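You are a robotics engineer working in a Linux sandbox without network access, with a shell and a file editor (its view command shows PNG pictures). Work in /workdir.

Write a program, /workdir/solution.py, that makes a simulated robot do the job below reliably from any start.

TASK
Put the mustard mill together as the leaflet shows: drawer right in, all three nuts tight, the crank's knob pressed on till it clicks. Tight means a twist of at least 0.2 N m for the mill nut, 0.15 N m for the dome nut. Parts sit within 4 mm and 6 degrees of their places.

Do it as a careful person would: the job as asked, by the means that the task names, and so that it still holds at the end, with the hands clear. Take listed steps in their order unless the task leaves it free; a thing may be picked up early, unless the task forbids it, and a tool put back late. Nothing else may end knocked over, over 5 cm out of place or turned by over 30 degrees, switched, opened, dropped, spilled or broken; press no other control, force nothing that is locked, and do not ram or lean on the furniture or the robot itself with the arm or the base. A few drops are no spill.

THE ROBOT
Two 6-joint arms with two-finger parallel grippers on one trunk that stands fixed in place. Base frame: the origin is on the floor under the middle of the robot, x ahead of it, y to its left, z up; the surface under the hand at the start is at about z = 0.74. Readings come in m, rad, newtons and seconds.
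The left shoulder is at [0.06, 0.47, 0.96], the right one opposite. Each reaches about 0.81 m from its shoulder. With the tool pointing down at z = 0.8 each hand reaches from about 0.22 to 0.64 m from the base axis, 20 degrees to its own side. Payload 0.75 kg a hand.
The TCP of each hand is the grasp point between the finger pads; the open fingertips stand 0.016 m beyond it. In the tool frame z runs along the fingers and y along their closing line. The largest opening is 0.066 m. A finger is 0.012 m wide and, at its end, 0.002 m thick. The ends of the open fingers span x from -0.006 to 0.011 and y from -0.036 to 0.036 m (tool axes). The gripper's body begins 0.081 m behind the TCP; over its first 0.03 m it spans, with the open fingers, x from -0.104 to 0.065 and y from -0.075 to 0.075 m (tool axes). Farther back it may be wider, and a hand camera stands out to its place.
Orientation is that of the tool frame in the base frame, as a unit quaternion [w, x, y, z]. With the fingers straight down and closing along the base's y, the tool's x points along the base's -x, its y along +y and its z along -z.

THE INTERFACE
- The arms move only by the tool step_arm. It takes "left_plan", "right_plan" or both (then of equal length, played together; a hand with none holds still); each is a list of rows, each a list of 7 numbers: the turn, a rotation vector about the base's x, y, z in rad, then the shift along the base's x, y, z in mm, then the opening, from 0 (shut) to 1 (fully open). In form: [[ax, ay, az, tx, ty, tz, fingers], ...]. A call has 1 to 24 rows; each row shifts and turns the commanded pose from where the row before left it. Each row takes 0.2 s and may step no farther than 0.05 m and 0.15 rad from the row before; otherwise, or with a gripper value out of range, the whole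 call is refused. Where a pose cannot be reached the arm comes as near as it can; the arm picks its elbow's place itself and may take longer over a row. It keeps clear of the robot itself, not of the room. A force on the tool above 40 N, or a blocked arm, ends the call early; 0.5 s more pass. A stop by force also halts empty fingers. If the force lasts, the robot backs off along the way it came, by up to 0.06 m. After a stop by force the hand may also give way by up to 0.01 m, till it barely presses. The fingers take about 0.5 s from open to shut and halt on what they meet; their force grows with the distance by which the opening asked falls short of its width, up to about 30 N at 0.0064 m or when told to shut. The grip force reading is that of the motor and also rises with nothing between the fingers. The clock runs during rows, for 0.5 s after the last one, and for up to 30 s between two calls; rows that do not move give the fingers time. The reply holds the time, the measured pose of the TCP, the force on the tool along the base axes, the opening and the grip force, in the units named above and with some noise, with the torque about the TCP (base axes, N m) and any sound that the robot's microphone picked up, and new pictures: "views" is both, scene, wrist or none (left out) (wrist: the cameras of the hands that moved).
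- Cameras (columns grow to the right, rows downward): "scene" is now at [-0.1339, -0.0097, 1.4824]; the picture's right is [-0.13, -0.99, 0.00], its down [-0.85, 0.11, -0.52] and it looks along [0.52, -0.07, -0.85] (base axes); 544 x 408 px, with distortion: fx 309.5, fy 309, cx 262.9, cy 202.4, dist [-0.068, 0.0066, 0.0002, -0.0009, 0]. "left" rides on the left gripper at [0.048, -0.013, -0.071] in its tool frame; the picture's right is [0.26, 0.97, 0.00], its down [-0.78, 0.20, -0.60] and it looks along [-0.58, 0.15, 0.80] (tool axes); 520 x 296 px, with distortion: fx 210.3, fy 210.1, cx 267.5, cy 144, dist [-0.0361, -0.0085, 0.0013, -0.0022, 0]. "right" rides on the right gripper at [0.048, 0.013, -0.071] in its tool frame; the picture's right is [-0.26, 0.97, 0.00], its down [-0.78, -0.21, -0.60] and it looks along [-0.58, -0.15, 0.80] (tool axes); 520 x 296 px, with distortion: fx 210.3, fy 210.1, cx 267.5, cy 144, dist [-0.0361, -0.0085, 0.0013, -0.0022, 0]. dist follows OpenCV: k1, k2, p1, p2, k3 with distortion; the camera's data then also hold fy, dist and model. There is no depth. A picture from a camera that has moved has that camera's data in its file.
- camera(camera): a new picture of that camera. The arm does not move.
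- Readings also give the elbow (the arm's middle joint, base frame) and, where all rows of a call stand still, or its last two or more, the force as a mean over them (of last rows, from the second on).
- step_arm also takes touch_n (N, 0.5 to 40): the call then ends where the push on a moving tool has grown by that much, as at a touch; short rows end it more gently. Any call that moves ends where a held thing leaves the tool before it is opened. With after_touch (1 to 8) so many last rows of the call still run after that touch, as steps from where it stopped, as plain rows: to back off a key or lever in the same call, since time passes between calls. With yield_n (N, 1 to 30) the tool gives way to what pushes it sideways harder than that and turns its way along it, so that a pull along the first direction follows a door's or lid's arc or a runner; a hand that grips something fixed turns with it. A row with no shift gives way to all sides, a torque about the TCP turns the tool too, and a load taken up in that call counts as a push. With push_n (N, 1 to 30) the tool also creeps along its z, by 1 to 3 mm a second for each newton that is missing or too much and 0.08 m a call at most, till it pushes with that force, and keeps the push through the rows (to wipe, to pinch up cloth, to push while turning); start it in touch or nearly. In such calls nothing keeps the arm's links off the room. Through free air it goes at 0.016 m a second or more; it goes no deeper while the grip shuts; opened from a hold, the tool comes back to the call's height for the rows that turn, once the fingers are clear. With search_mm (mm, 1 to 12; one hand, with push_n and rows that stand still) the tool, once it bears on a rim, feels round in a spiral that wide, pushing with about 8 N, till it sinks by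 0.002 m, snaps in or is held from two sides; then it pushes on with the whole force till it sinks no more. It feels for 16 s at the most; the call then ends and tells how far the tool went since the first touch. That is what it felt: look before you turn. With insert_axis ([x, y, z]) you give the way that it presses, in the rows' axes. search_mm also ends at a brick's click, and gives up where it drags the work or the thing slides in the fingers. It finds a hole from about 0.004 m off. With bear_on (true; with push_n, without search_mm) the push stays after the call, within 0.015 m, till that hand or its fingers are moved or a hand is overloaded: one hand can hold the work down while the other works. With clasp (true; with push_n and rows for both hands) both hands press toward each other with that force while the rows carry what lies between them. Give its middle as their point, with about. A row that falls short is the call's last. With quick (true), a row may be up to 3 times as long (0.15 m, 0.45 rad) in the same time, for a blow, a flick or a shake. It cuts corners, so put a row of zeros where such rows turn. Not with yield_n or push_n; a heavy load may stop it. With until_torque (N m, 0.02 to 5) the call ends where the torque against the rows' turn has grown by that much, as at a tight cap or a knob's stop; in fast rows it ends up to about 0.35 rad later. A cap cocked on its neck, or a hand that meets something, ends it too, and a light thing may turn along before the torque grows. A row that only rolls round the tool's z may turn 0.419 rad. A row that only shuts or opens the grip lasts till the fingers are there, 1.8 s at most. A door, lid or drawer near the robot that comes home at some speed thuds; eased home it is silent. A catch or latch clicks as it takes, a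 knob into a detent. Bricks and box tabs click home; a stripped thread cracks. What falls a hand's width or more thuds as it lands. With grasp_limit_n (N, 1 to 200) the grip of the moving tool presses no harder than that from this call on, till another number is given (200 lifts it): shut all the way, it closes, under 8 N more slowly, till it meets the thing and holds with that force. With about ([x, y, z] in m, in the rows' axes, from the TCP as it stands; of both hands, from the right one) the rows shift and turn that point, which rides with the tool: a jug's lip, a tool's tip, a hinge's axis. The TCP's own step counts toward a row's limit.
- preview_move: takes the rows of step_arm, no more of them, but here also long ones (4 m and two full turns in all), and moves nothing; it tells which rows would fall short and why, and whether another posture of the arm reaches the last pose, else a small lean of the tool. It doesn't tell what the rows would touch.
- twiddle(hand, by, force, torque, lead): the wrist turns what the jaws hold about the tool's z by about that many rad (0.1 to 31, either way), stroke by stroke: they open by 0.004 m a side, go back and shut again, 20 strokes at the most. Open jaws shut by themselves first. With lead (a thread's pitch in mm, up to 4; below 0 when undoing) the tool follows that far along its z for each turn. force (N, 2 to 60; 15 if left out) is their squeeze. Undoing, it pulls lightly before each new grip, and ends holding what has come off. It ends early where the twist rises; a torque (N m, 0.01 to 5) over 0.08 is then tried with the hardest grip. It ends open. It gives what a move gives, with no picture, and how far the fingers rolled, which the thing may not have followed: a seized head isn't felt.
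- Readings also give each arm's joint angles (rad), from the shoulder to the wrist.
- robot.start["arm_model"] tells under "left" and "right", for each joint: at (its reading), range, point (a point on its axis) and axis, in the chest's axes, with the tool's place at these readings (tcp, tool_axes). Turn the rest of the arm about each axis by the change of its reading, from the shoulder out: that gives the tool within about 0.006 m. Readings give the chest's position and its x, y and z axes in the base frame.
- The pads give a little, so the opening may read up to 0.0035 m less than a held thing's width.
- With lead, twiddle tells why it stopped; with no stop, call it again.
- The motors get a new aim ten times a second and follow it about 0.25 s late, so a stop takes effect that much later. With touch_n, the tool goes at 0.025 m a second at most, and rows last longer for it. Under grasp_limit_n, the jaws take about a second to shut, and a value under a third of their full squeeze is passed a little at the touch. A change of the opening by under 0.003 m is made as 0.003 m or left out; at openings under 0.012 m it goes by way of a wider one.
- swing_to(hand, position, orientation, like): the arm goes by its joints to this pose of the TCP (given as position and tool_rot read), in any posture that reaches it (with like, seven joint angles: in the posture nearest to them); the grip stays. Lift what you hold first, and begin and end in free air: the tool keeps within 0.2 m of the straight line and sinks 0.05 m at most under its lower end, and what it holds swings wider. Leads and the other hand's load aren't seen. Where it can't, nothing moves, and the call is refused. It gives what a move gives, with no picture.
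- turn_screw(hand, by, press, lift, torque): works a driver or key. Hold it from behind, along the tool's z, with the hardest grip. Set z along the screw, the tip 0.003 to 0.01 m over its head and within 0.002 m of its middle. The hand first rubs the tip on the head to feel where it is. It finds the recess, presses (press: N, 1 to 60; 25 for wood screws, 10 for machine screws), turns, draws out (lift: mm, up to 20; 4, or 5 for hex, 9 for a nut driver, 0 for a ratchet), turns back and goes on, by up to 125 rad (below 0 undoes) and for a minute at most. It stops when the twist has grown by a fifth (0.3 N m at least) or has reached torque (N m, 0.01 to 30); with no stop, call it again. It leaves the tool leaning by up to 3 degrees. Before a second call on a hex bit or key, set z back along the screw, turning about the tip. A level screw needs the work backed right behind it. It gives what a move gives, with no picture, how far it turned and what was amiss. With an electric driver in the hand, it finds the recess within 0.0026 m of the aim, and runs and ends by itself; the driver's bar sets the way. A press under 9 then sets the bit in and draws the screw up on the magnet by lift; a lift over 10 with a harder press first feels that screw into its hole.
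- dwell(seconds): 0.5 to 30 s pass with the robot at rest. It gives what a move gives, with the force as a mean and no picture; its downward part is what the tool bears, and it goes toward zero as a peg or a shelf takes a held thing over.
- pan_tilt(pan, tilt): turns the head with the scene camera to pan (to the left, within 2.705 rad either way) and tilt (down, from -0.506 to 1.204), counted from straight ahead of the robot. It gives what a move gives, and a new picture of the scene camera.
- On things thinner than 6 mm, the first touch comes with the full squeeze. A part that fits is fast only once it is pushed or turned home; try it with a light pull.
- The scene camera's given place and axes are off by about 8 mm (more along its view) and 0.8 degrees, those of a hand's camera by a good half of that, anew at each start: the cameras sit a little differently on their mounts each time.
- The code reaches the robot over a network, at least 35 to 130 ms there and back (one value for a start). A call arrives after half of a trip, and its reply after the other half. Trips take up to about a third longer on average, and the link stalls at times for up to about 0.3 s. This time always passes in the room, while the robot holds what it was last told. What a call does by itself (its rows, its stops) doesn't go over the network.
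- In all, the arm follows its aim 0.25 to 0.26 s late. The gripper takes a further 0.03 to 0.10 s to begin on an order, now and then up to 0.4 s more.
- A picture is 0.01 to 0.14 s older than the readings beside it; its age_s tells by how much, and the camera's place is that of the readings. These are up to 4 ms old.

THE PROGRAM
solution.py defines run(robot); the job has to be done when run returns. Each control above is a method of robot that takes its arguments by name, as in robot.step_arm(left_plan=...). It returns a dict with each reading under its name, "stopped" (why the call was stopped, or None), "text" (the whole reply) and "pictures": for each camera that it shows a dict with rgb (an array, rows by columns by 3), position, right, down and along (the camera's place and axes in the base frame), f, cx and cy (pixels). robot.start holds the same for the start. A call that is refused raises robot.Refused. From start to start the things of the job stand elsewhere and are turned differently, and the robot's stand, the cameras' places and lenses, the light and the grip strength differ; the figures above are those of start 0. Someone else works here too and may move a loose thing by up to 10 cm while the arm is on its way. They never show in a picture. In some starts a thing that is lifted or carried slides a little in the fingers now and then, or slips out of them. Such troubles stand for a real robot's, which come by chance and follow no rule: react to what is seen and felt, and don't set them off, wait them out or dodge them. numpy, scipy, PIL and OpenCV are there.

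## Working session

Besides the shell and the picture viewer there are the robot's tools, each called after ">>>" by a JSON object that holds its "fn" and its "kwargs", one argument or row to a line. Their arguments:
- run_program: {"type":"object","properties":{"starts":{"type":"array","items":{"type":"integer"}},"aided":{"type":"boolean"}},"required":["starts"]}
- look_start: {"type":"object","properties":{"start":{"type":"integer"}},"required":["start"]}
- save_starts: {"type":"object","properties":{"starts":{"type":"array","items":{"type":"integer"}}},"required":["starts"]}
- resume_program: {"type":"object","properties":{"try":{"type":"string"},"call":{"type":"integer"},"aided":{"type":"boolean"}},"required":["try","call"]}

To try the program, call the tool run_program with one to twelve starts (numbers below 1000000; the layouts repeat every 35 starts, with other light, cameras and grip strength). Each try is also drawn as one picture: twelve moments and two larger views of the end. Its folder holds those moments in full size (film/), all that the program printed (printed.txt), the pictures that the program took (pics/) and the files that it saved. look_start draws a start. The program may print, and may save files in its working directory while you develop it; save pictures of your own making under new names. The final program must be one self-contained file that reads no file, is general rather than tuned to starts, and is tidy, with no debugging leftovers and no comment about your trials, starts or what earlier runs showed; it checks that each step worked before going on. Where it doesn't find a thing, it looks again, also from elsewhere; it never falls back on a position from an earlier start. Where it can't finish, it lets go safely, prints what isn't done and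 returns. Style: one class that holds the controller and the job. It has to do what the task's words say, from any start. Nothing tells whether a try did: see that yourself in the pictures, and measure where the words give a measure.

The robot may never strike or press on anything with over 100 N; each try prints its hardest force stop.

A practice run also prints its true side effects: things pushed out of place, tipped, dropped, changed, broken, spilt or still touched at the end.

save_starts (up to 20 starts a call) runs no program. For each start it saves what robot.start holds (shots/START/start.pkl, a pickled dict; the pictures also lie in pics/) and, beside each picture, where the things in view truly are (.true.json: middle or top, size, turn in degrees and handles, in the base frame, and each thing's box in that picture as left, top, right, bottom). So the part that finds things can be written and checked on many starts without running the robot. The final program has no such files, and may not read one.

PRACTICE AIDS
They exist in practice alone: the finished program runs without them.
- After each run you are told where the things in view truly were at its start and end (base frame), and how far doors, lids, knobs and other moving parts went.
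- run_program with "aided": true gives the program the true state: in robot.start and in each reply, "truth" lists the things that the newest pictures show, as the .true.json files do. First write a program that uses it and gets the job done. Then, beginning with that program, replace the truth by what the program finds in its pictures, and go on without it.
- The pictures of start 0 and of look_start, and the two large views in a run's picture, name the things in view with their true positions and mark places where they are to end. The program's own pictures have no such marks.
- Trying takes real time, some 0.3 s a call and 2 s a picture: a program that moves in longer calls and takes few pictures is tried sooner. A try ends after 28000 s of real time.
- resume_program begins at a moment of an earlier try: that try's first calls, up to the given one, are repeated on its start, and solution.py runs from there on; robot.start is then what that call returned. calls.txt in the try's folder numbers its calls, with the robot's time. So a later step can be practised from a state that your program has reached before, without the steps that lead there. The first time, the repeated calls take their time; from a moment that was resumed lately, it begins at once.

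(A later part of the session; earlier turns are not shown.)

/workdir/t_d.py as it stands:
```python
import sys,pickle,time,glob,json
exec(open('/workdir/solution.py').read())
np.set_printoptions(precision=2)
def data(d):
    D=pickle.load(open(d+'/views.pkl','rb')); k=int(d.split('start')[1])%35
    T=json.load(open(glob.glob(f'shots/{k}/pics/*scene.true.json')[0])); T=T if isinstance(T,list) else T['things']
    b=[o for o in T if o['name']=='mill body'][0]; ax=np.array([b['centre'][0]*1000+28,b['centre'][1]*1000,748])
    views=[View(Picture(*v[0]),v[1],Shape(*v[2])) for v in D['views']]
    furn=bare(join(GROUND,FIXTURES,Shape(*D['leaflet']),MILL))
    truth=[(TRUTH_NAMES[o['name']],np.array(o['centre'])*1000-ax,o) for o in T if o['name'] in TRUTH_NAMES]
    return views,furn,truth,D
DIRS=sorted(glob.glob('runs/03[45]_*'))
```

```bash
cd /workdir && cat src/g_handle.py src/h_screw.py
```

```text
    # ------------------------------------------------------------ choosing holds

    def burden(self, hand, stations, obstacles, bound=np.inf):
        """How hard it is for the hand to take up these (tool pose, opening); infinite if it can't, or if over the bound."""
        postures = [self.joints_to(hand, tool) for tool, _ in stations]
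        cost, rooms = max(map(strain, postures)), np.full(2, np.inf)
        for joints, (_, opening) in zip(postures, stations):
            if cost >= bound or rooms.min() < 1.5:
                return np.inf
            rooms = np.minimum(rooms, self.clearance(hand, joints, gripper(round(opening)), obstacles))
        return cost + 4 * np.exp((1.5 - rooms) / 3).sum() if rooms.min() >= 1.5 else np.inf

    def easiest(self, hand, options, stations_of, obstacles):
        """Of several tool poses the index of the one whose stations are easiest, and its burden."""
        strains = [strain(self.joints_to(hand, tool)) for tool in options]
        best, least = None, np.inf
        for i in np.argsort(strains):
            if strains[i] < least:
                cost = self.burden(hand, stations_of(options[i]), obstacles, least)
                best, least = (i, cost) if cost < least else (best, least)
        return best, least

    def takings(self, name, lying_at, obstacles, among=None):
        """For each (hand, number of the hold) that can pick the part up: the burden, and the hold as it lies on the part."""
        kind_, found = kind_of(name), {}
        for hand, number in itertools.product(HANDS, range(len(kind_.holds))) if among is None else among:
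            hold = kind_.holds[number]
            twins, opening = [twin @ hold.tool for twin in kind_.twins], min(hold.width + OPEN_TO_TAKE, WIDEST)
            best, cost = self.easiest(hand, [lying_at @ tool for tool in twins], lambda tool: [
                (backed(tool, back), opening) for back in (0, 15, STANDOFF)] + [(raised(tool, 25), opening)], obstacles)
            if best is not None:
                found[hand, number] = cost + hold.cost, hold._replace(tool=twins[best])
        return found

    def placings(self, name, step, obstacles, among=None):
        """For each (hand, number of the hold) that can bring the part to one of the step's seats: the burden, and the seat."""
        kind_, found, far = kind_of(name), {}, step.clear + HOVER
        seats = [seat @ twin for seat in step.seats for twin in kind_.twins[:len(SPINS)]]
        lane = [pose(out * step.way) for out in np.linspace(far, 0, int(far / 25) + 1, endpoint=False)]
        lane += [pose(rotation=turn(Z, side * step.twist)) for side in (1, -1) if step.twist > 5]
        for hand, number in itertools.product(HANDS, range(len(kind_.holds))) if among is None else among:
            hold = kind_.holds[number]
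            opening = min(hold.width + OPEN_TO_LEAVE, WIDEST)
            best, cost = self.easiest(hand, [seat @ hold.tool for seat in seats], lambda tool: [
                (backed(tool, back), opening) for back in (0, 15, 30, STANDOFF)] + [(out @ tool, hold.width) for out in lane], obstacles)
            if best is not None:
                found[hand, number] = cost, seats[best]
        return found

    def best_carry(self, name, takings, placings, step):
        carries = [Carry(takings[key][0] + cost, name, key[0], takings[key][1], kind_of(name).holds[key[1]], seat, step)
                   for key, (cost, seat) in placings.items() if key in takings]
        return cheapest(carries)

    def free_places(self, name, obstacles):
        """Steps that set a part down on the board where it is in nothing's way; those in reach of both hands first."""
        kind_, (solids, points) = kind_of(name), obstacles
        spots = np.array(list(itertools.product(range(BOARD[0] + 30, BOARD[1] - 30, 30), range(-300, 301, 30), [0])))
        room = cKDTree(points * (1, 1, 0)).query(spots)[0]
        if 'drawer' not in [name, *self.fitted]:
            room[np.abs(spots[:, 1]) < 120] = 0
        sideways = np.abs(spots[:, 1] - self.where('base')[1, 3])
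        steps = [CONE_STAND] * (name == 'cone')
        for i in np.argsort(sideways / 4 + spots[:, 0] / 8 - np.minimum(room, 70)):
            for yaw in range(0, 360 // len(kind_.twins), 30):
                seat = pose(spots[i], turn(Z, yaw)) @ kind_.rests[0]
                part = apply(seat, kind_.skin)
                if room[i] > 25 and gap(solids, part) > 8 and (part[:, 0] > BOARD[0]).all() and (
                        cKDTree(part[::5]).query(points[::3], distance_upper_bound=15)[0] > 15).all():
                    yield from steps + [Step([seat])]
                    steps = []

    def plan_aside(self, name, takings, onward, obstacles):
        """The best carry to a free place from which one of the onward holds can take the part, with the cost of both; or None."""
        options = []
        for step in itertools.islice(self.free_places(name, obstacles), 150):
            further = self.takings(name, step.seats[0], obstacles, onward)
            carry = further and self.best_carry(name, takings, self.placings(name, step, obstacles, takings), step)
            if carry:
                options.append(carry._replace(cost=carry.cost + min(cost + onward[key][0] for key, (cost, _) in further.items())))
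            if len(options) == 6 or options and step is CONE_STAND:
                break
        return cheapest(options)

    def step_for(self, name):
        """The part's step, less the seat that its like has taken."""
        step = STEPS[sort_of(name)]
        if name == 'knob':
            return step._replace(seats=[pose(CRANK_Z * Z, turn(Z, self.crank_heading())) @ step.seats[0]])
        taken = [self.where(other)[:3, 3] for other in self.fitted if other != name and sort_of(other) == sort_of(name)]
        return step._replace(seats=[seat for seat in step.seats if all(np.linalg.norm(seat[:3, 3] - at) > 40 for at in taken)])

    def plan(self, name):
        """The next carry: of the part to its seat, or else to where it can be held better, or else of what is in its way."""
        step, place = self.step_for(name), self.where(name)
        loose = sorted(self.parts - {name, *self.fitted}, key=lambda other: min(
            np.linalg.norm(self.offset(other, m)) for m in (place, pose(step.clear * step.way) @ step.seats[0])))
        for without in [[]] + [[other] for other in loose[:4]] + [loose[:2], loose[:4]]:
            obstacles = self.obstacles(but=[name, *without])
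            takings, placings = self.takings(name, place, obstacles), self.placings(name, step, obstacles)
            carry = self.best_carry(name, takings, placings, step)
            if takings and placings and (not carry or carry.cost > 7):
                carry = cheapest([carry, self.plan_aside(name, takings, placings, obstacles)])
            if carry and not without:
                return carry
            for other in without if carry else []:
                obstacles = self.obstacles(but=[other])
                onward = self.placings(other, self.step_for(other), obstacles)
                carry = self.plan_aside(other, self.takings(other, self.where(other), obstacles), onward, obstacles)
                if carry:
                    return carry
        raise RuntimeError(f'no hand can bring the {name} to its place')

    # ------------------------------------------------------------ picking and placing

    def pick(self, carry):
        """Closes in on the part by sight, grips it and lifts it."""
        name, hand, arm, hold = carry.name, carry.hand, self.arms[carry.hand], carry.taken
        arm.opening = min(hold.width + OPEN_TO_TAKE, WIDEST)
        self.travel(hand, backed(self.where(name) @ hold.tool, STANDOFF))
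        for back in (22, 0):
            if name not in self.look(hand, name):
                raise RuntimeError(f'the {name} is not where it was')
            if not back:
                self.slide(hand, backed(self.where(name) @ hold.tool, 5))
            self.steer(hand, backed(self.where(name) @ hold.tool, back), 1.5 if back else 0.7)
        self.set_opening(hand, 0)
        if not -4.5 < self.width(hand) - hold.width < 2.5:
            raise RuntimeError(f'the grip missed the {name}')
        slip = inverse(self.where(hand)) @ self.where(name) @ hold.tool
        slip[1, 3] = 0
        self.believe(name, hand, slip @ inverse(carry.hold.tool), adjoint(carry.hold.tool) @ GRIPPED @ adjoint(carry.hold.tool).T)
        arm.load = name
        self.slide(hand, raised(self.where(hand), 30), free=False)
        if name not in self.look(hand):
            raise RuntimeError(f'the {name} is not in the hand')

    def tool_for(self, hand, part):
        """The tool's pose that gives the held part this pose."""
        return part @ inverse(self.poses[self.arms[hand].load])

    def offset(self, name, seat):
        return self.where(name)[:3, 3] - seat[:3, 3]

    def post(self, hand, target, tools):
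        """Posts a free hand where its camera sees the target from another side than the other hand's, clear of its tool poses."""
        obstacles = self.obstacles(hand=OTHER[hand], tools=tools)
        sight, best, least = target - self.where(OTHER[hand] + ' camera')[:3, 3], None, np.inf
        for azimuth, lean, back in itertools.product(range(-180, 180, 15), (30, 45, 60, 75), (90, 130, 170)):
            tool = backed(pose(target, aimed(azimuth, lean)), back)
            joints, eye = self.joints_to(hand, tool), (tool @ self.poses[hand + ' camera'])[:3, 3]
            cost = strain(joints) + back / 40 + 5 * (unit(sight) @ unit(target - eye)) ** 2 + abs(lean - 55) / 40
            if cost < least and min(self.clearance(hand, joints, gripper(WIDEST), obstacles)) > 30 and (
                    (1 - cast(obstacles[0], eye, (target - eye)[None])[0][0]) * np.linalg.norm(target - eye) < 60):
                best, least = tool, cost
        if best is not None:
            self.arms[hand].opening = WIDEST
            self.travel(hand, best)
        return best is not None

    def pass_gate(self, name, seat, step, gate, before, watcher):
        """Brings the held part past a gate; where it catches, it feels round for the way in, backs off and tries again."""
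        hand, way, across = self.parents[name], step.way, np.cross(Y, step.way)
        depth = max(gate - 6, -2)

        def tool(out, aside, twist=0):
            return self.tool_for(hand, pose(out * way + aside[0] * Y + aside[1] * across) @ seat @ pose(rotation=turn(Z, twist)))

        for attempt in range(8):
            aside = level(137.5 * attempt) * np.sqrt(max(attempt - 1, 0))
            for out, camera in ((8, hand), (5, watcher), (2.5, None)):
                if camera:
                    self.look(camera, *[name] * (camera != hand))
                self.slide(hand, tool(min(gate + out, before), aside), 5, free=before > gate + 20)
            self.slide(hand, tool(depth, aside), 3, free=False)
            if self.offset(name, seat) @ way > (gate + max(depth, 0)) / 2:
                shares = np.linspace(0, 1, 18 + step.twist)[1:]
                self.follow(hand, [tool(depth, aside + 1.6 * np.sin(np.pi * s) * level(40 * i), step.twist * np.sin(2 * np.pi * s))
                                   for i, s in enumerate(shares)], free=False)
            if self.offset(name, seat) @ way < (gate + max(depth, 0)) / 2:
                return
            self.slide(hand, tool(min(gate + 13, before), aside), 5, free=False)
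        raise RuntimeError(f'the {name} does not go in')

    def place(self, carry):
        """Takes the held part to its seat, with the other hand watching where it has to fit."""
        name, hand, seat, step = carry.name, carry.hand, carry.seat, carry.step
        self.travel(hand, self.tool_for(hand, pose((step.clear + HOVER) * step.way) @ seat))
        watcher, before = hand, np.inf
        if step.gates:
            tools = [self.tool_for(hand, seat @ pose(rotation=turn(Z, side * step.twist))) for side in (1, -1)]
            if self.post(OTHER[hand], seat[:3, 3] + (step.gates[-1] + 5) * step.way, tools + [backed(tools[0], STANDOFF)]):
                watcher = OTHER[hand]
                self.look(watcher, name)
        self.look(hand)
        if step.clear > max(step.gates, default=0) + 5:
            self.steer(hand, self.tool_for(hand, pose((step.clear + 5) * step.way) @ seat), 1.0)
        for gate in step.gates:
            self.pass_gate(name, seat, step, gate, before, watcher)
            before = gate - 1
        for out in [3] * (before > 7) + [-2]:
            self.slide(hand, self.tool_for(hand, pose(out * step.way) @ seat), free=False)
        return watcher

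    def let_go(self, hand, on):
        """Opens the fingers a little and draws them back; the part stays on the mill or the board."""
        arm, name = self.arms[hand], self.arms[hand].load
        self.believe(name, on, inverse(self.where(on)) @ self.where(name), doubt_of(pose(kind_of(name).middle), 1.5, 1.2))
        arm.load = None
        self.set_opening(hand, self.width(hand) + OPEN_TO_LEAVE + 1.5)
        self.slide(hand, backed(self.where(hand), STANDOFF), free=False)

    # ------------------------------------------------------------ screwing and pressing

    def twist(self, hand, name):
        """The torque reading against a clockwise turn of the nut, in N m."""
        lever = (self.where(hand)[:3, 3] - self.where(name)[:3, 3]) / 1000
        return (self.readings[hand + '_ft_torque'] + np.cross(lever, self.readings[hand + '_force']))[2]

    def easy_run(self, hand, tools, opening, obstacles):
        """Through how many of the tool poses, from the first on, the hand can go at ease; less a little for the strain."""
        joints, count = self.joints_to(hand, tools[0]), 0
        for tool in tools:
            joints = self.joints_to(hand, tool, PARKED if joints is None else joints)
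            if strain(joints) > 3 or min(self.clearance(hand, joints, gripper(opening), obstacles)) < 2:
                break
            count += 1 - strain(joints) / 3 / len(tools)
        return count

    def longest_arc(self, hand, tool_of, opening, obstacles):
        """The longest clockwise run of azimuths, up to half a turn, through which the hand can go at ease."""
        best, start = np.zeros(0), 180
        while start > -180:
            azimuths = start - 5 * np.arange(31)
            count = int(np.ceil(self.easy_run(hand, [tool_of(azimuth) for azimuth in azimuths], opening, obstacles)))
            best, start = max(best, azimuths[:count], key=len), start - 5 * (count + 1)
        return best

    def tighten(self, name, seat_z, hands, marks):
        """Runs a nut down its thread stroke by stroke, and goes on till two grips in a row have met a firm twist."""
        opening = 36

        def tool(azimuth, lean, z=None):
            x, y, now = self.where(name)[:3, 3]
            return pose((x, y, 12.5 + (now if z is None else z)), aimed(azimuth, lean)) @ pose(-PAD)

        arcs = [(self.longest_arc(hand, lambda azimuth: tool(azimuth, lean, seat_z + 1), opening,
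                                  self.obstacles([name], OTHER[hand] if len(hands) == 1 else None)), hand, lean)
                for hand in hands for lean in (0, 15, 25, 30, 35, 40, 45, 50)]
        arc, hand, lean = max(arcs, key=lambda option: len(option[0]))
        self.say('arcs', [(h[0], l, a[0], a[-1]) for a, h, l in arcs if len(a)], 'chosen', hand, lean)
        if len(arc) < 7:
            raise RuntimeError(f'no hand can turn the {name}')
        if len(hands) > 1:
            self.travel(OTHER[hand])
        self.arms[hand].opening = opening
        self.travel(hand, backed(tool(arc[0], lean), 30))
        self.look(hand, name, *marks)
        usual, firm = [], 0
        for stroke in range(int(3600 / (arc[0] - arc[-1]))):
            self.steer(hand, tool(arc[0], lean), 1.5)
            if name not in self.look(hand, name, *marks):
                self.say('NUT NOT SEEN')
            self.steer(hand, tool(arc[0], lean), 0.8)
            self.set_opening(hand, 0)
            top, twists = self.where(name)[2, 3], []
            legs = np.array_split(arc[1:], len(arc) // 2 if top - seat_z < 1.8 else 1)
            for leg in legs:
                self.follow(hand, [tool(azimuth, lean, top - (1.5 if stroke < 3 else 0.5)) for azimuth in leg], free=False)
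                twists.append(self.twist(hand, name))
                met = len(legs) > 1 and len(usual) > 3 and max(twists[:-1], default=0) > np.median(usual) + 0.14
                if met:
                    break
            self.say('STROKE', stroke, f'gap {top - seat_z:.2f}', (np.array(twists) * 100).round().astype(int), f'w {self.width(hand):.1f}', np.array(self.readings[hand + '_force']))
            usual += twists * (not met)
            firm = firm + 1 if met else 0
            self.set_opening(hand, opening)
            self.poses[name][2, 3] = max(top - PITCH * (arc[0] - leg[-1]) / 360, seat_z)
            self.loosen(name, doubt_of(np.eye(4), 0, (0.03, 0.03, 0.25)))
            self.look(hand, name, *marks)
            self.say(self.true(name), self.true(marks[0]).split('|')[0] if marks else '')
            if firm == 2:
                self.slide(hand, backed(self.where(hand), STANDOFF), free=False)
                return
            self.follow(hand, [tool(azimuth, lean) for azimuth in arc[::-1] if azimuth > leg[-1]])
        raise RuntimeError(f'the {name} does not get tight')

    def crank_heading(self):
        return heading(self.where('crank')[:3, 0]) % 360

    def lead_crank(self, goal, hands):
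        """Turns the crank toward an azimuth, as far as one of the hands can, with the open fingers astride its end; gives that hand."""
        def tool(azimuth, lean, skew):
            return pose(CRANK_ARM * level(azimuth) + (CRANK_Z - 2) * Z, aimed(azimuth + 180 + skew, lean)) @ pose(-PAD)

        def way():
            return np.linspace(self.crank_heading(), goal, int(abs(goal - self.crank_heading()) / 4) + 2)

        obstacles = self.obstacles(but=['crank', 'knob'])
        runs = {(hand, lean, skew): self.easy_run(hand, [backed(tool(way()[0], lean, skew), STANDOFF)] + [
            tool(azimuth, lean, skew) for azimuth in way()], 40, obstacles) - abs(skew) / 200 - abs(lean - 58) / 100
            for hand in hands for lean in (45, 58, 70) for skew in (-30, -15, 0, 15, 30)}
        hand, *slant = best = max(runs, key=runs.get)
        self.say('LEAD', best, runs[best], len(way()))
        if runs[best] < 1:
            raise RuntimeError('no hand can turn the crank')
        end = way()[min(round(runs[best] - 0.6), len(way())) - 1]
        self.travel(OTHER[hand])
        self.arms[hand].opening = 40
        self.travel(hand, backed(tool(self.crank_heading(), *slant), STANDOFF))
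        for back in (25, 0):
            self.loosen('crank', CRANK_PLAY)
            if 'crank' not in self.look(hand, 'crank'):
                raise RuntimeError('the crank is not where it was')
            self.steer(hand, backed(tool(self.crank_heading(), *slant), back), 1.0)
        self.set_opening(hand, 25)
        goal, start = end, self.crank_heading()
        self.follow(hand, [tool(azimuth, *slant) for azimuth in way()], free=False)
        self.poses['crank'] = pose(rotation=turn(Z, end - start)) @ self.poses['crank']
        self.loosen('crank', CRANK_PLAY)
        self.look(hand, 'crank')
        return hand

    def draw_back(self, hand, opening):
        self.set_opening(hand, opening)
        self.slide(hand, backed(self.where(hand), STANDOFF), free=False)

    def press_knob(self):
        """Presses on the knob with the shut fingertips, harder and harder till it clicks."""
        def tool(azimuth, lean, above):
            top = self.where('knob')[:3, 3] + (KNOB_TOP + above) * Z
            return pose(top, aimed(azimuth, lean)) @ pose((-PAD[0] - 5 * (lean > 0), 0, -15))

        obstacles, options = self.obstacles(but=['knob']), []
        for hand, lean, azimuth in itertools.product(HANDS, (0, 15, 25, 35, 45), range(0, 360, 15)):
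            options.append((self.burden(hand, [(tool(azimuth, lean, above), 0) for above in (-8, 25)], obstacles) + lean / 10, hand, azimuth, lean))
        cost, hand, *slant = min(options)
        self.say('PRESS', cost, hand, slant)
        self.travel(OTHER[hand])
        self.arms[hand].opening = WIDEST
        self.travel(hand, tool(*slant, 25))
        self.look(hand, 'crank', 'knob')
        self.set_opening(hand, 0)
        self.steer(hand, tool(*slant, 5), 0.7)
        self.slide(hand, tool(*slant, -1), 3, free=False)
        for force in range(4, 37, 4):
            self.follow(hand, [tool(*slant, -1)] * 2, free=False, force=-force * Z)
            self.call('camera', camera=hand)
            self.say('force', force, np.array(self.readings[hand + '_force']), 'tip', apply(self.where(hand), (9.5, 0, 15)), self.true('knob').split('|')[0], self.true('crank').split('|')[0])
        self.slide(hand, tool(*slant, 25), free=False)
```

```bash
cd /workdir && cat src/i_find.py x_dev.py e5.py t_det.py
```

```text
    # ------------------------------------------------------------ finding the mill and the parts

    def find_mill(self):
        """Finds the board and the leaflet with the head's camera, then the mill on the board with each hand's."""
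        for pan, tilt in ((-0.1, 0.85), (-0.4, 0.95), (0.3, 0.95), (0.0, 0.65)):
            picture = picture_of(self.call('pan_tilt', pan=pan, tilt=tilt)['pictures']['scene'])
            board_, contrast = white_sheet(picture, inverse(picture.given), BOARD_TOP,
                                           lattice(range(300, 720, 7), range(-380, 380, 7), [748]), range(-15, 16, 3))
            if contrast > 0.35:
                break
        else:
            raise RuntimeError('the work board is not to be seen')
        self.believe('base', 'board', inverse(board_), adjoint(board_) @ doubt_of(np.eye(4), (0.3, 0.3, 2), (12, 12, 4)) @ adjoint(board_).T)
        self.believe('scene camera', 'base', picture.given, doubt_of(np.eye(4), 0.6, (5, 5, 8)))
        for name in ('board', 'mill'):
            self.observe('scene', picture, name)
        view = inverse(self.where('scene camera'))
        self.leaflet = moved(LEAFLET, white_sheet(picture, view, SHEET, lattice(range(170, 320, 5), range(-200, 200, 5), [0]), range(-20, 21, 2))[0])
        for hand in HANDS:
            sightings = (seen for seen in self.survey([hand], MILL_SKIN[::40] * (1.2, 1.2, 1), 6, 0) if 'mill' in seen)
            if len(list(itertools.islice(sightings, 2))) < 2:
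                raise RuntimeError(f"the {hand} hand's camera does not find the mill")

    def survey(self, hands, spots, most, enough=0.03):
        """Takes pictures from above, each from where it shows most of the spots not well seen so far; yields what each showed."""
        solids, options = self.obstacles()[0], []
        for hand, place, azimuth, lean in itertools.product(hands, lattice(range(-280, 121, 80), range(-400, 401, 80), [190]), range(0, 360, 30), (0, 25)):
            tool = pose(place, aimed(azimuth, lean))
            camera, cost = tool @ self.poses[hand + ' camera'], strain(self.joints_to(hand, tool))
            if cost < 2.5:
                rays = spots - camera[:3, 3]
                ahead = rays @ camera[:3, :3]
                shown = (np.abs(ahead[:, :2]) < ahead[:, 2:] * (1.15, 0.62)).all(1) & (cast(moved(fingers(WIDEST, grow=3), tool), camera[:3, 3], rays)[0] > 1)
                options.append((hand, tool, shown * np.minimum(300 / np.linalg.norm(rays, axis=1), 1) ** 3 * (1 - cost / 10)))
        wanted = np.full(len(spots), 1 / len(spots))
        while options and most:
            hand, tool, worth = options.pop(np.argmax([worth @ wanted for _, _, worth in options]))
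            if worth @ wanted < enough:
                return
            if self.burden(hand, [(backed(tool, -25), WIDEST)], self.obstacles()) == np.inf:
                continue
            if min(self.clearance(hand, self.joints_to(hand, tool), gripper(WIDEST), self.obstacles(hand=OTHER[hand]))) < 60:
                self.travel(OTHER[hand])
            self.arms[hand].opening = WIDEST
            self.travel(hand, tool)
            seen = self.look(hand)
            eye = self.where(hand + ' camera')[:3, 3]
            rays = spots - eye
            wanted = wanted * (1 - 0.7 * worth * ((1 - cast(solids, eye, rays)[0]) * np.linalg.norm(rays, axis=1) < 25))
            options = [option for option in options if apart(option[1], tool)[0] > 90]
            most -= 1
            yield seen


import pickle, time, os, traceback
np.set_printoptions(precision=1, suppress=True, linewidth=200)
TRUTH_NAMES = {'mill drawer': 'drawer', 'grinding ring': 'ring', 'grinding cone': 'cone', 'brass hopper': 'hopper', 'black pillar': 'pillar',
               'mill bridge': 'bridge', 'mill nut': 'mill nut', 'red crank': 'crank', 'dome nut': 'dome nut', 'crank knob': 'knob'}
LOG = open('log.txt', 'w')
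class Dev(MillAssembler):
    calls = 0; shots = 0; loud = True
    def say(s, *a):
        print(f'[{s.calls} {s.readings["clock"]:.0f}s]', *a, file=LOG, flush=True)
    def call(s, control, **k):
        s.calls += 1
        r = super().call(control, **k)
        extra = {key: v for key, v in r.items() if not key.startswith(('left_', 'right_', 'chest', 'head', 'left joints', 'right joints')) and key not in ('clock', 'text', 'pictures', 'truth', 'taken') and v}
        if extra: s.say('REPLY', extra)
        if 'click' in r['text'] or 'sound' in r['text'].lower(): s.say('TEXT', [l for l in r['text'].split('\n') if 'click' in l or 'sound' in l.lower()])
        return r
    def snap(s, camera):
        s.shots += 1
        return super().snap(camera)
    def measure(s, camera, picture, name, but=()):
        out = super().measure(camera, picture, name, but); s._all.append(out[0])
        return out
    _all = []
    def observe(s, camera, picture, name, but=()):
        before = inverse(s.where(camera + ' camera')) @ s.where(name)
        around = s.scenery(camera, [name, *s.members(name, but)])
        shape = s.shape_of(name, but); s._all = []
        ok = super().observe(camera, picture, name, but); f = s._all[0]
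        if len(s._all) > 1 and s._all[1].match > max(f.match + 0.1, 0.45 if name != 'mill' else 0.6): f = s._all[1]; s.say('JUMP', name, round(s._all[0].match, 2))
        mid = pose(kind_of(name).middle if name in s.parts else TOP * Z * (name == 'mill'))
        d = apart(before @ mid, f.view @ mid)
        if f.count: s._line.append(f'{name}{"" if ok else "!"} {f.match:.2f}/{f.count:.0f} {d[0]:.1f}mm {d[1]:.1f}d')
        sm = visible_edges(picture, moved(shape, f.view), around)
        if len(sm.points):
            pl, w = edge_candidates(picture, sm, 2)
            s._dots.append((sm.pixels, (np.minimum(2 * w, 1) * np.exp(-.5 * (pl / .8) ** 2)).max(1)))
        s._pic = picture
        return ok
    _line = []; _dots = []
    def flush(s, camera):
        if s.loud: s.say('look', camera[0], '; '.join(s._line))
        if s._dots:
            pickle.dump((s._pic.rgb.astype(np.uint8), s._dots, '; '.join(s._line)), open(f'fit_{s.calls:04d}.pkl', 'wb'))
            pickle.dump(dict(lens=s._pic.lens, cam=s.where(camera + ' camera'), tool=s.where(camera) if camera in HANDS else None, width=s.width(camera) if camera in HANDS else 0, hand=camera,
                             parts={n: s.where(n) for n in s.parts}, held=[n for n in s.parts if s.parents[n] in HANDS], fitted=list(s.fitted), truth=s.readings.get('truth'), axis=getattr(s, 'axis', None)), open(f'bel_{s.calls:04d}.pkl', 'wb'))
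        s._line = []; s._dots = []
    def look(s, hand, *names, **k):
        s._line = []; s._dots = []
        seen = super().look(hand, *names, **k); s.flush(hand)
        return seen
    def drive(s, hand, path, **k):
        super().drive(hand, path, **k)
        if s.loud > 1:
            a = s.arms[hand]; e = s.where(hand + ' shoulder')[:3, :3] @ (tool_at(a.joints)[:3, 3] - tool_at(path[-1])[:3, 3])
            s.say('  drive', hand[0], len(path), 'miss', e, 'q', (a.joints - path[-1]) * 1000, 'side', a.sides.astype(int), 'F', np.array(s.readings[hand + '_force']))
    def checkpoint(s, tag):
        d = {k: v for k, v in s.__dict__.items() if k not in ('robot', '_pic', 'view', 'views', '_all', '_found', '_dots', '_line')}
        d['leaflet'] = tuple(s.leaflet); d['readings'] = {k: v for k, v in s.readings.items() if k != 'pictures'}
        pickle.dump(d, open(f'ck_{tag}.pkl', 'wb')); print(tag, s.calls, end='; '); s.say('CHECKPOINT', tag, 'call', s.calls, 'shots', s.shots, 'cpu', round(time.process_time()))
    @classmethod
    def restore(cls, robot, path):
        s = cls.__new__(cls); s.__dict__.update(pickle.load(open(path, 'rb'))); s.leaflet = Shape(*s.leaflet); s.robot = robot
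        s.readings.update(robot.start); s.calls = 0
        if 'board' not in s.parents:
            s.believe('board', None, np.eye(4), 0.02 * SHOVED); s.parents['base'] = 'board'
            for n in s.parts:
                if s.parents[n] is None: s.parents[n] = 'mill' if n in s.fitted else 'board'
            for a in s.arms.values(): a.posted = False
        return s
    def true(s, name):
        want = [k for k, v in TRUTH_NAMES.items() if v == name.rstrip(' 12')][0]
        c = apply(inverse(s.where('board')) @ s.where(name), kind_of(name).middle)
        os_ = [(np.array(o['centre']) * 1000 - s.axis, o) for o in s.readings.get('truth', []) if o['name'] == want]
        if not os_: return None
        p, o = min(os_, key=lambda a: np.linalg.norm(a[0] - c))
        return f'{name}: true {p} yaw {o["yaw"]} tilt {o["tilt"]} | believed {c} tilt {angle_between(s.where(name)[:3, 2], Z):.1f} yaw {heading(s.where(name)[:3, 0]):.0f}'
    def take_truth(s, name, o):
        c = np.array(o['centre']) * 1000 - s.axis
        R = turn(Z, o['yaw'] + (90 if name in ('drawer', 'bridge') else 0)); opts = [R]
        if o['tilt'] > 70: opts = [R @ turn(X, o['tilt']), R @ turn(X, -o['tilt'])]
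        elif o['tilt']: opts = [R @ turn(a, g * o['tilt']) for a in (Y, X) for g in (-1, 1)]
        mid = kind_of(name).middle
        s.guesses[name] = [pose(c, r) @ pose(-mid) for r in opts]
        s.parts.add(name); s.believe(name, 'board', s.guesses[name][0], doubt_of(pose(mid), 1.5, 1.5))
    def from_truth(s, things):
        body = [o for o in things if o['name'] == 'mill body'][0]
        s.axis = np.array([body['centre'][0] * 1000 + 28, body['centre'][1] * 1000, 748])
        s.believe('base', 'board', pose(-s.axis), doubt_of(np.eye(4), 0.2, 2))
        s.guesses = {}
        for o in things:
            c = np.array(o['centre']) * 1000 - s.axis
            if 'leaflet' in o['name']:
                s.leaflet = moved(LEAFLET, pose(c * (1, 1, 0), turn(Z, o['yaw'] + 90)))
            if o['name'] not in TRUTH_NAMES: continue
            name = TRUTH_NAMES[o['name']]
            if name in ('pillar', 'mill nut'): name += ' 2' if name + ' 1' in s.parts else ' 1'
            s.take_truth(name, o)
    def refind(s, name):
        for h in HANDS:
            if not s.arms[h].load: s.travel(h)
        s.call('camera', camera='scene')
        things = [(np.array(o['centre']) * 1000 - s.axis, o) for o in s.readings['truth'] if o['name'] in TRUTH_NAMES]
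        for n in sorted(s.parts - set(s.fitted)):
            if s.parents[n] != 'board': continue
            c = apply(s.where(n), kind_of(n).middle)
            cand = [(np.linalg.norm(p - c), o) for p, o in things if TRUTH_NAMES[o['name']] == n.rstrip(' 12')]
            if cand:
                d, o = min(cand, key=lambda a: a[0])
                if d > 4 or n == name: s.say('refind', n, f'moved {d:.0f}', o['yaw'], o['tilt']); s.take_truth(n, o)
    def sort_out(s, name):
        if len(s.guesses[name]) < 2: return
        mid = kind_of(name).middle; c = apply(s.where(name), mid); hand = 'left' if c[1] > 0 else 'right'
        opts = [backed(pose(c, aimed(az, lean)), 70) for az in range(0, 360, 15) for lean in (15, 30)]
        i, cost = s.easiest(hand, opts, lambda t: [(t, 66)], s.obstacles())
        s.arms[hand].opening = WIDEST; s.travel(hand, opts[i]); s.look(hand); p = s._pic; sc = []
        for g in s.guesses[name]:
            s.believe(name, 'board', g, doubt_of(pose(mid), 1.5, 1.5)); sc.append(s.measure(hand, p, name)[0].match)
        s.say('sort out', name, np.array(sc) * 100)
        s.guesses[name] = [s.guesses[name][int(np.argmax(sc))]]
        s.believe(name, 'board', s.guesses[name][0], doubt_of(pose(mid), 1.5, 1.5)); s.look(hand, name)
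    def begin(s):
        s.from_truth(s.robot.start['truth'])
        for h in HANDS: s.take_command(h)
        for h in HANDS: s.travel(h)
        for h in HANDS:
            sg = 1 if h == 'left' else -1
            for at, az, lean in (((-120, sg * 120, 190), -sg * 45, 15), ((-130, sg * 40, 130), -sg * 20, 30)):
                if strain(s.joints_to(h, pose(at, aimed(az, lean)))) < 99:
                    s.travel(h, pose(at, aimed(az, lean))); s.look(h)
            s.travel(h)
    def fetch(s, name):
        for attempt in range(8):
            s.sort_out(name)
            t = time.process_time(); c = s.plan(name); step = c.step
            T = c.seat @ c.hold.tool; P = s.where(c.name) @ c.taken.tool
            s.say('PLAN', c.name, c.hand, c.seat[:3, 3], f'cost {c.cost:.1f} pick az {heading(P[:3, 2]):.0f} lean {angle_between(P[:3, 2], -Z):.0f} place az {heading(T[:3, 2]):.0f} lean {angle_between(T[:3, 2], -Z):.0f}', f'{time.process_time() - t:.1f}s')
            s.travel(OTHER[c.hand])
            try:
                s.pick(c)
                s.say('width', s.width(c.hand), 'in hand', s.in_hand(c.name, c))
                s.watcher = s.place(c); s.say('in hand', s.in_hand(c.name, c))
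                if c.name == name and step.gates == STEPS[sort_of(name)].gates and step is not CONE_STAND: return c
                s.let_go(c.hand, 'board'); s.look(c.hand, c.name); s.say('ASIDE', s.true(c.name))
            except RuntimeError as e:
                s.say('TROUBLE', e); a = s.arms[c.hand]
                if 'not go in' in str(e): raise
                if a.load: s.believe(c.name, 'board', s.where(c.name), np.eye(6)); a.load = None
                s.set_opening(c.hand, min(66, c.hold.width + 18)); s.slide(c.hand, backed(s.where(c.hand), 30), free=False); s.take_command(c.hand); s.refind(c.name)
        raise RuntimeError('no luck')
    def post(s, hand, target, tools):
        ok = super().post(hand, target, tools); T = s.where(hand)
        s.say('POST', ok, hand, f'az {heading(T[:3, 2]):.0f} lean {angle_between(T[:3, 2], -Z):.0f} back {np.linalg.norm(T[:3, 3] - target):.0f}'); return ok
    def pass_gate(s, name, seat, step, gate, *a):
        n = s.calls; super().pass_gate(name, seat, step, gate, *a); s.say('PASSED', name, round(gate), 'calls', s.calls - n); print(f'<{s.calls - n}>', end='')
    def in_hand(s, name, c):
        return motion_of(pose(-PAD) @ s.poses[name] @ c.hold.tool @ pose(PAD)) * (57, 57, 57, 1, 1, 1)
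    def slide(s, hand, tool, *a, **k):
        super().slide(hand, tool, *a, **k)
        n = s.arms[hand].load
        if n and s.loud: s.say('   at', s.where(n)[:3, 3], 'miss', s.where(n)[:3, 3] - (tool @ s.poses[n])[:3, 3], f'tilt {angle_between(s.where(n)[:3, 2], Z):.1f} yaw {heading(s.where(n)[:3, 0]):.1f}', 'F', np.array(s.readings[hand + '_force']))
    def put(s, name):
        c = s.fetch(name); s.leave(c, name)
    def leave(s, c, name):
        s.let_go(c.hand, 'mill'); s.look(c.hand, name); s.look(s.watcher, name); s.say(s.true(name))
        m = s.poses[name]; s.believe(name, 'mill', pose((*m[:2, 3], c.seat[2, 3]), turn_between(m[:3, 2], Z) @ m[:3, :3]), doubt_of(np.eye(4), 0.3, (0.6, 0.6, 0.3)))
        s.fitted.append(name); s.checkpoint(name.replace(' ', ''))
def run(robot):
    s = Dev(robot); s.loud = 1
    try:
        s.begin(); s.checkpoint('begin')
        for name in ('drawer', 'ring', 'cone', 'hopper', 'pillar 1', 'pillar 2', 'bridge', 'crank', 'dome nut'):
            s.put(name)
    except Exception: traceback.print_exc(file=__import__('sys').stdout, limit=-2)
exec(open('t_d.py').read())
ORDER=['drawer','hopper','crank','bridge','ring','knob','mill nut','mill nut','cone','pillar','pillar','dome nut']
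for d in [x for x in DIRS if x.split('start')[1] in sys.argv[1:]]:
    views,furn,truth,D=data(d); t=time.time()
    studies=[study_of(v,furn) for v in views]; print(d)
    for n in ORDER:
        K=KINDS[n]; out=[]
        fs=[refined(n,m,10 if n=='crank' or .1<abs(m[2,2])<.9 and n=='pillar' else .5,studies,furn) for m in itertools.islice(proposals(n,studies,(-260,261,-420,421)),7)]
        fs.sort(key=lambda f:-f.edges-.5*f.colours); last=None
        for f in fs:
            if last is not None and (mismatch(K,f.pose,last)<(6,15)).all(): continue
            last=last if last is not None else f.pose
            c=apply(f.pose,K.middle); e,o=min([(np.linalg.norm(c-p),i) for i,(nn,p,o) in enumerate(truth) if nn==n]); o=truth[o][2]
            yaw=heading(f.pose[:3,0])-90*(n in('drawer','bridge'))-o['yaw'] if n in('drawer','bridge','crank') else heading(f.pose[:3,2])+90-o['yaw'] if o['tilt']>30 else 0
            out.append(f"{f.edges*100:.0f}/{f.colours*100:.0f} e{e:.0f} y{wrap(yaw):.0f} t{angle_between(f.pose[:3,2],Z)-o['tilt']:.0f}".replace(' y0','').replace(' y-0','').replace(' t0','').replace(' t-0',''))
        print(f'  {n:9s}',' | '.join(out[:3]))
        if fs:
            sol=moved(bare(K.shape),fs[0].pose); furn=join(furn,sol)
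            for st in studies: take_in(st,sol)
    print('  time',round(time.time()-t,1))
```

```bash
cd /workdir && cat e6.py; echo ------; cat e7.py; echo ------; cat e8.py; echo -----; cat t_d.py; echo ----; cat t_plan.py; echo ----; cat lg.sh; cat fits.py; ls runs | tail -30
```

```text
def run(robot):
    s = Dev.restore(robot, '/workdir/runs/031_start4/ck_domenut.pkl'); s.loud = 1
    try:
        s.believe('crank', 'mill', pose(CRANK_Z * Z, turn(Z, s.crank_heading())) @ turned_about((7, 0, 0), turn(Y, 9)), 4 * CRANK_PLAY + doubt_of(np.eye(4), 0, 0.3))
        s.look('right', 'crank'); s.look('left', 'crank'); s.say(s.true('crank'))
        s.believe('dome nut', 'mill', pose(s.where('dome nut')[2, 3] * Z), doubt_of(np.eye(4), 0.1, (0.3, 0.3, 0.7)))
        s.travel('right'); s.straddle_crank('left', 55); s.say(s.true('crank')); s.checkpoint('straddle')
        s.tighten('dome nut', DOME_Z, ['right'], ['crank']); s.checkpoint('tight')
    except Exception: traceback.print_exc(file=__import__('sys').stdout, limit=-2)
------
def run(robot):
    s = Dev.restore(robot, '/workdir/runs/032_start4/ck_tight.pkl'); s.loud = 1
    try:
        s.believe('crank', 'mill', pose(CRANK_Z * Z, turn(Z, s.crank_heading())), CRANK_PLAY + doubt_of(np.eye(4), 0, 0.3))
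        s.draw_back('left', 40); s.look('left', 'crank'); s.say(s.true('crank'))
        for i in range(4):
            if abs(s.crank_heading() - 270) < 3: break
            h = s.lead_crank(270, HANDS); s.draw_back(h, 40); s.look(h, 'crank'); s.say(s.true('crank'))
        s.checkpoint('turned')
        c = s.fetch('knob'); s.let_go(c.hand, 'mill'); s.look(c.hand, 'knob', 'crank'); s.look(s.watcher, 'knob', 'crank'); s.say(s.true('knob'), s.true('crank'))
        s.fitted.append('knob'); s.checkpoint('knob')
        s.press_knob()
    except Exception: traceback.print_exc(file=__import__('sys').stdout, limit=-2)
------
def run(robot):
    s = Dev(robot); s.loud = 1; views = []
    look = s.look
    def keep(*a):
        seen = look(*a); v = s.view; views.append((tuple(v.picture), v.camera, tuple(v.hands), s.readings['truth'], a[0], seen)); return seen
    s.look = keep
    try:
        for h in HANDS: s.take_command(h)
        for h in HANDS: s.travel(h)
        s.find_mill(); s.say('MILL', inverse(s.where('base'))[:3, 3])
        n = len(views)
        list(s.survey(HANDS, lattice(range(-220, 101, 35), range(-380, 381, 35), [10]), 10)); m = len(views)
        list(s.survey(HANDS, lattice(range(90, 260, 35), range(-380, -100, 35), [10]), 2))
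        for h in HANDS: s.travel(h)
        s.call('camera', camera='scene')
        pickle.dump(dict(views=views, leaflet=tuple(s.leaflet), counts=(n, m), truth=s.readings['truth'], base=s.where('base')), open('views.pkl', 'wb'))
        print(n, m, len(views), inverse(s.where('base'))[:3, 3], round(time.process_time()))
    except Exception: traceback.print_exc(file=__import__('sys').stdout, limit=-2)
-----
import sys,pickle,time,glob,json
exec(open('/workdir/solution.py').read())
np.set_printoptions(precision=2)
def data(d):
    D=pickle.load(open(d+'/views.pkl','rb')); k=int(d.split('start')[1])%35
    T=json.load(open(glob.glob(f'shots/{k}/pics/*scene.true.json')[0])); T=T if isinstance(T,list) else T['things']
    b=[o for o in T if o['name']=='mill body'][0]; ax=np.array([b['centre'][0]*1000+28,b['centre'][1]*1000,748])
    views=[View(Picture(*v[0]),v[1],Shape(*v[2])) for v in D['views']]
    furn=bare(join(GROUND,FIXTURES,Shape(*D['leaflet']),MILL))
    truth=[(TRUTH_NAMES[o['name']],np.array(o['centre'])*1000-ax,o) for o in T if o['name'] in TRUTH_NAMES]
    return views,furn,truth,D
DIRS=sorted(glob.glob('runs/03[45]_*'))
----
import sys,pickle,time
exec(open('/workdir/solution.py').read())
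class R: pass
for k in map(int,sys.argv[1:]):
    r=R(); r.start=pickle.load(open(f'shots/{k}/start.pkl','rb'))
    import glob,json
    f=glob.glob(f'shots/{k}/pics/*scene.true.json')[0]; T=json.load(open(f)); T=T if isinstance(T,list) else T['things']
    s=Dev(r); s.from_truth(T); out=[]; t0=time.time()
    for n in s.guesses:  # the guess that clears the board best
        s.poses[n]=max(s.guesses[n],key=lambda g:apply(g,kind_of(n).skin)[:,2].min())
    for name in ('drawer', 'ring', 'cone', 'hopper', 'pillar 1', 'pillar 2', 'bridge','mill nut 1','mill nut 2','crank','dome nut','knob'):
        if name not in s.parts: out.append(name[:4]+':??'); continue
        for i in range(4):
            try: c=s.plan(name)
            except RuntimeError: out.append(name+':NONE'); m=s.step_for(name).seats[0]; break
            m=c.seat; fin=c.name==name and c.step.gates==STEPS[sort_of(name)].gates and c.step is not CONE_STAND
            out.append(f'{c.name[:2]}:{c.hand[0]}{c.cost:.0f}/{angle_between(c.hold.tool[:3,2],-Z):.0f}'+('' if fin else f'>({m[0,3]:.0f},{m[1,3]:.0f})'))
            s.believe(c.name,None,m,np.eye(6))
            if fin: break
        if name=='crank': m=pose(CRANK_Z*Z,turn(Z,120))
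        s.believe(name,None,m,np.eye(6)); s.fitted.append(name)
    print(k,s.axis[:2],' '.join(out),f'{time.time()-t0:.0f}s',flush=True)
----
# usage: lg.sh run from-pattern to-pattern [grep -v pattern]
sed -n "/$2/,/$3/p" runs/$1/log.txt | grep -v "${4:-zzzz}" | sed 's/  */ /g; s/\[ /[/g' | cut -c1-170
# usage: fits.py run n1 n2 ... [-s scale] [-c cols] [-z x0,y0,x1,y1]
exec(open('/workdir/dev.py').read())
a=sys.argv[1:]; opt={'-s':'1.3','-c':'2','-z':None}
for k in opt:
    if k in a: i=a.index(k); opt[k]=a[i+1]; del a[i:i+2]
raw='-r' in a
if raw: a.remove('-r')
d=sorted(glob.glob(f'/workdir/runs/{a[0]}*'))[0]; ims=[]
for n in a[1:]:
    if ':' in n: r,n=n.split(':'); d=sorted(glob.glob(f'/workdir/runs/{r}*'))[0]
    rgb,dots,label=pickle.load(open(f'{d}/fit_{int(n):04d}.pkl','rb'))
    px=np.concatenate([p for p,f in dots]); f=np.concatenate([f for p,f in dots])
    if raw: px=px[:0]
    crop=None if opt['-z'] is None else tuple(map(int,opt['-z'].split(',')))
    ims.append(draw(Picture(rgb.astype(np.float32),None,None,None),px,s=float(opt['-s']),cols=[(0,255*min(1,2*x),255*min(1,2-2*x)) for x in f],crop=crop,flip=rgb.shape[0]<300,label=n+' '+label))
sheet(ims,int(opt['-c']))
019_start8
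020_start32
021_start32
021_start8
022_start32
022_start5
022_start8
023_start4
023_start8
024_start8
025_start8
026_start8
027_start8
028_start8
029_start8
030_start8
031_start4
031_start8
032_start4
033_start4
034_start30
034_start6
035_start0
035_start16
035_start20
035_start21
035_start29
035_start3
035_start33
035_start9
```

View /workdir/start0/pics/000_scene.png

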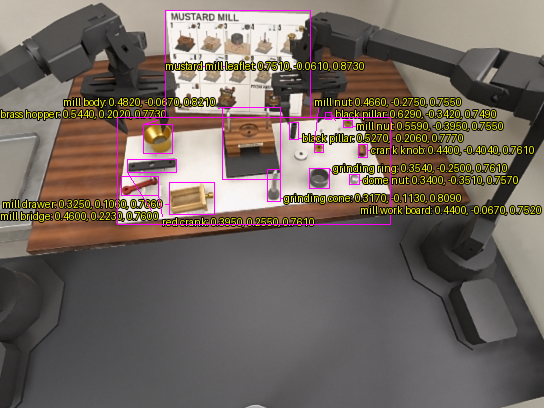

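```bash
cd /workdir && sh lg.sh 033_start4 "PLAN knob" "zzzz" "look" | tail -42; grep -h "STROKE" runs/032_start4/log.txt | tail -14 | cut -c1-120
```

```text
[36 1317s] PLAN knob right [-3.4 -78.4 163.2] cost 2.6 pick az -174 lean 0 place az 43 lean 90 0.6s
[45 1331s] at [-168.7 -265.2 43.7] miss [0.5 -0.1 0.9] tilt 89.7 yaw -160.1 F [-1. 0.2 -6.7]
[46 1331s] width 24.8 in hand [0.4 1. 0.1 0.4 -0.1 -1.1]
[50 1347s] POST True left az -45 lean 45 back 130
[54 1349s] at [-4.5 -80. 184.9] miss [-1. -1.6 -2.6] tilt 0.6 yaw 42.5 F [1.7 0.6 3.8]
[56 1350s] at [-3.6 -77.9 185.5] miss [-0.2 0.5 1. ] tilt 0.6 yaw 42.6 F [-8.1 -6.9 2.8]
[57 1351s] at [-3. -78.2 181.9] miss [0.4 0.2 -0.1] tilt 0.4 yaw 42.3 F [-6.9 -5.9 4.3]
[58 1352s] at [-2.7 -78.2 175.7] miss [0.7 0.3 2.2] tilt 0.5 yaw 42.3 F [-6.5 -4.7 5.6]
[58 1352s] PASSED knob 16 calls 6
[59 1353s] at [-0.8 -80.7 173.8] miss [2.6 -2.2 7.6] tilt 1.2 yaw 42.2 F [-2. -1.9 8.6]
[60 1354s] at [-3.3 -78.8 163.6] miss [0.2 -0.3 2.4] tilt 0.5 yaw 42.6 F [-1.4 -2. 4.4]
[60 1354s] in hand [0.4 0.7 -0. 0.6 -0. -2. ]
[64 1358s] knob: true [-4. -78. 181.] yaw -147.0 tilt 0 | believed [-3.7 -78.3 181.2] tilt 0.4 yaw 43 crank: true [-2. -38. 166.] yaw -93.0 tilt 0 | believed [-2.4 -37.7 
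[64 1358s] CHECKPOINT knob call 64 shots 238 cpu 11
[64 1358s] PRESS 3.922867079008264 right [45, 25]
[76 1378s] force 4 [16.3 11.4 3.4] tip [-2. -79.2 197.2] knob: true [-4. -82. 179.] yaw -148.0 tilt 2 crank: true [-2. -41. 165.] yaw -93.0 tilt 2 
[78 1379s] force 8 [-7.4 -6.2 6. ] tip [-2.3 -78.7 196.2] knob: true [-4. -81. 179.] yaw -148.0 tilt 1 crank: true [-2. -41. 165.] yaw -93.0 tilt 2 
[79 1380s] REPLY {'heard': 'snap'}
[80 1380s] force 12 [4.8 2.6 13. ] tip [-2.4 -79.1 195.2] knob: true [-4. -81. 178.] yaw -148.0 tilt 2 crank: true [-2. -41. 165.] yaw -93.0 tilt 2 
[82 1381s] force 16 [5.7 3.2 16.3] tip [-1.9 -79. 195.1] knob: true [-4. -81. 178.] yaw -148.0 tilt 2 crank: true [-2. -41. 165.] yaw -93.0 tilt 2 
[84 1382s] force 20 [-4.5 -5.1 14.4] tip [-1.9 -79.1 195. ] knob: true [-4. -81. 178.] yaw -148.0 tilt 2 crank: true [-2. -41. 165.] yaw -93.0 tilt 2 
[86 1383s] force 24 [-3.9 -3.9 15.9] tip [-2.3 -79.3 194.9] knob: true [-4. -82. 178.] yaw -148.0 tilt 2 crank: true [-2. -42. 165.] yaw -93.0 tilt 2 
[88 1384s] force 28 [-3. -2.5 19.6] tip [-2.7 -79.4 194.8] knob: true [-4. -82. 178.] yaw -148.0 tilt 2 crank: true [-2. -42. 165.] yaw -93.0 tilt 2 
[90 1385s] force 32 [5.6 3.3 26.1] tip [-2.7 -79.3 194.7] knob: true [-4. -82. 178.] yaw -148.0 tilt 2 crank: true [-2. -42. 165.] yaw -93.0 tilt 2 
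[92 1386s] force 36 [1.9 -0.3 26.8] tip [-2.5 -79.4 194.6] knob: true [-4. -82. 178.] yaw -148.0 tilt 2 crank: true [-2. -42. 165.] yaw -93.0 tilt 2 
[428 1091s] STROKE 38 gap 2.53 [10] w 25.2 [12.4  9.4 -0.2]
[439 1103s] STROKE 39 gap 2.51 [11] w 24.8 [13.9 10.4 -0.1]
[451 1116s] STROKE 40 gap 2.56 [10] w 25.2 [13.6 10.6 -0.1]
[464 1129s] STROKE 41 gap 2.42 [10] w 25.2 [14.9 11.9 -0.5]
[476 1142s] STROKE 42 gap 2.54 [7] w 25.2 [14.4 11.1  0.3]
[486 1153s] STROKE 43 gap 2.36 [10] w 25.2 [13.5 11.5  0.3]
[499 1167s] STROKE 44 gap 2.09 [10] w 24.8 [14.3 11.  -2.2]
[507 1175s] STROKE 45 gap 1.96 [7] w 25.2 [14.3 11.5  0. ]
[519 1186s] STROKE 46 gap 1.74 [17 15 17 11 11] w 24.8 [13.6 10.4 -0.4]
[534 1200s] STROKE 47 gap 1.68 [26 28] w 25.4 [19.3 11.7 -4.8]
[549 1212s] STROKE 48 gap 1.50 [20 19 18 16  8] w 25.0 [14.7 11.1 -0.3]
[564 1226s] STROKE 49 gap 1.50 [24 20 23 20 27] w 25.4 [13.7  9.4 -1.1]
[576 1238s] STROKE 50 gap 1.45 [51 49] w 25.0 [14.4  8.8 -1.4]
[588 1249s] STROKE 51 gap 1.27 [50 44] w 25.2 [17.5 10.5 -0.7]
```

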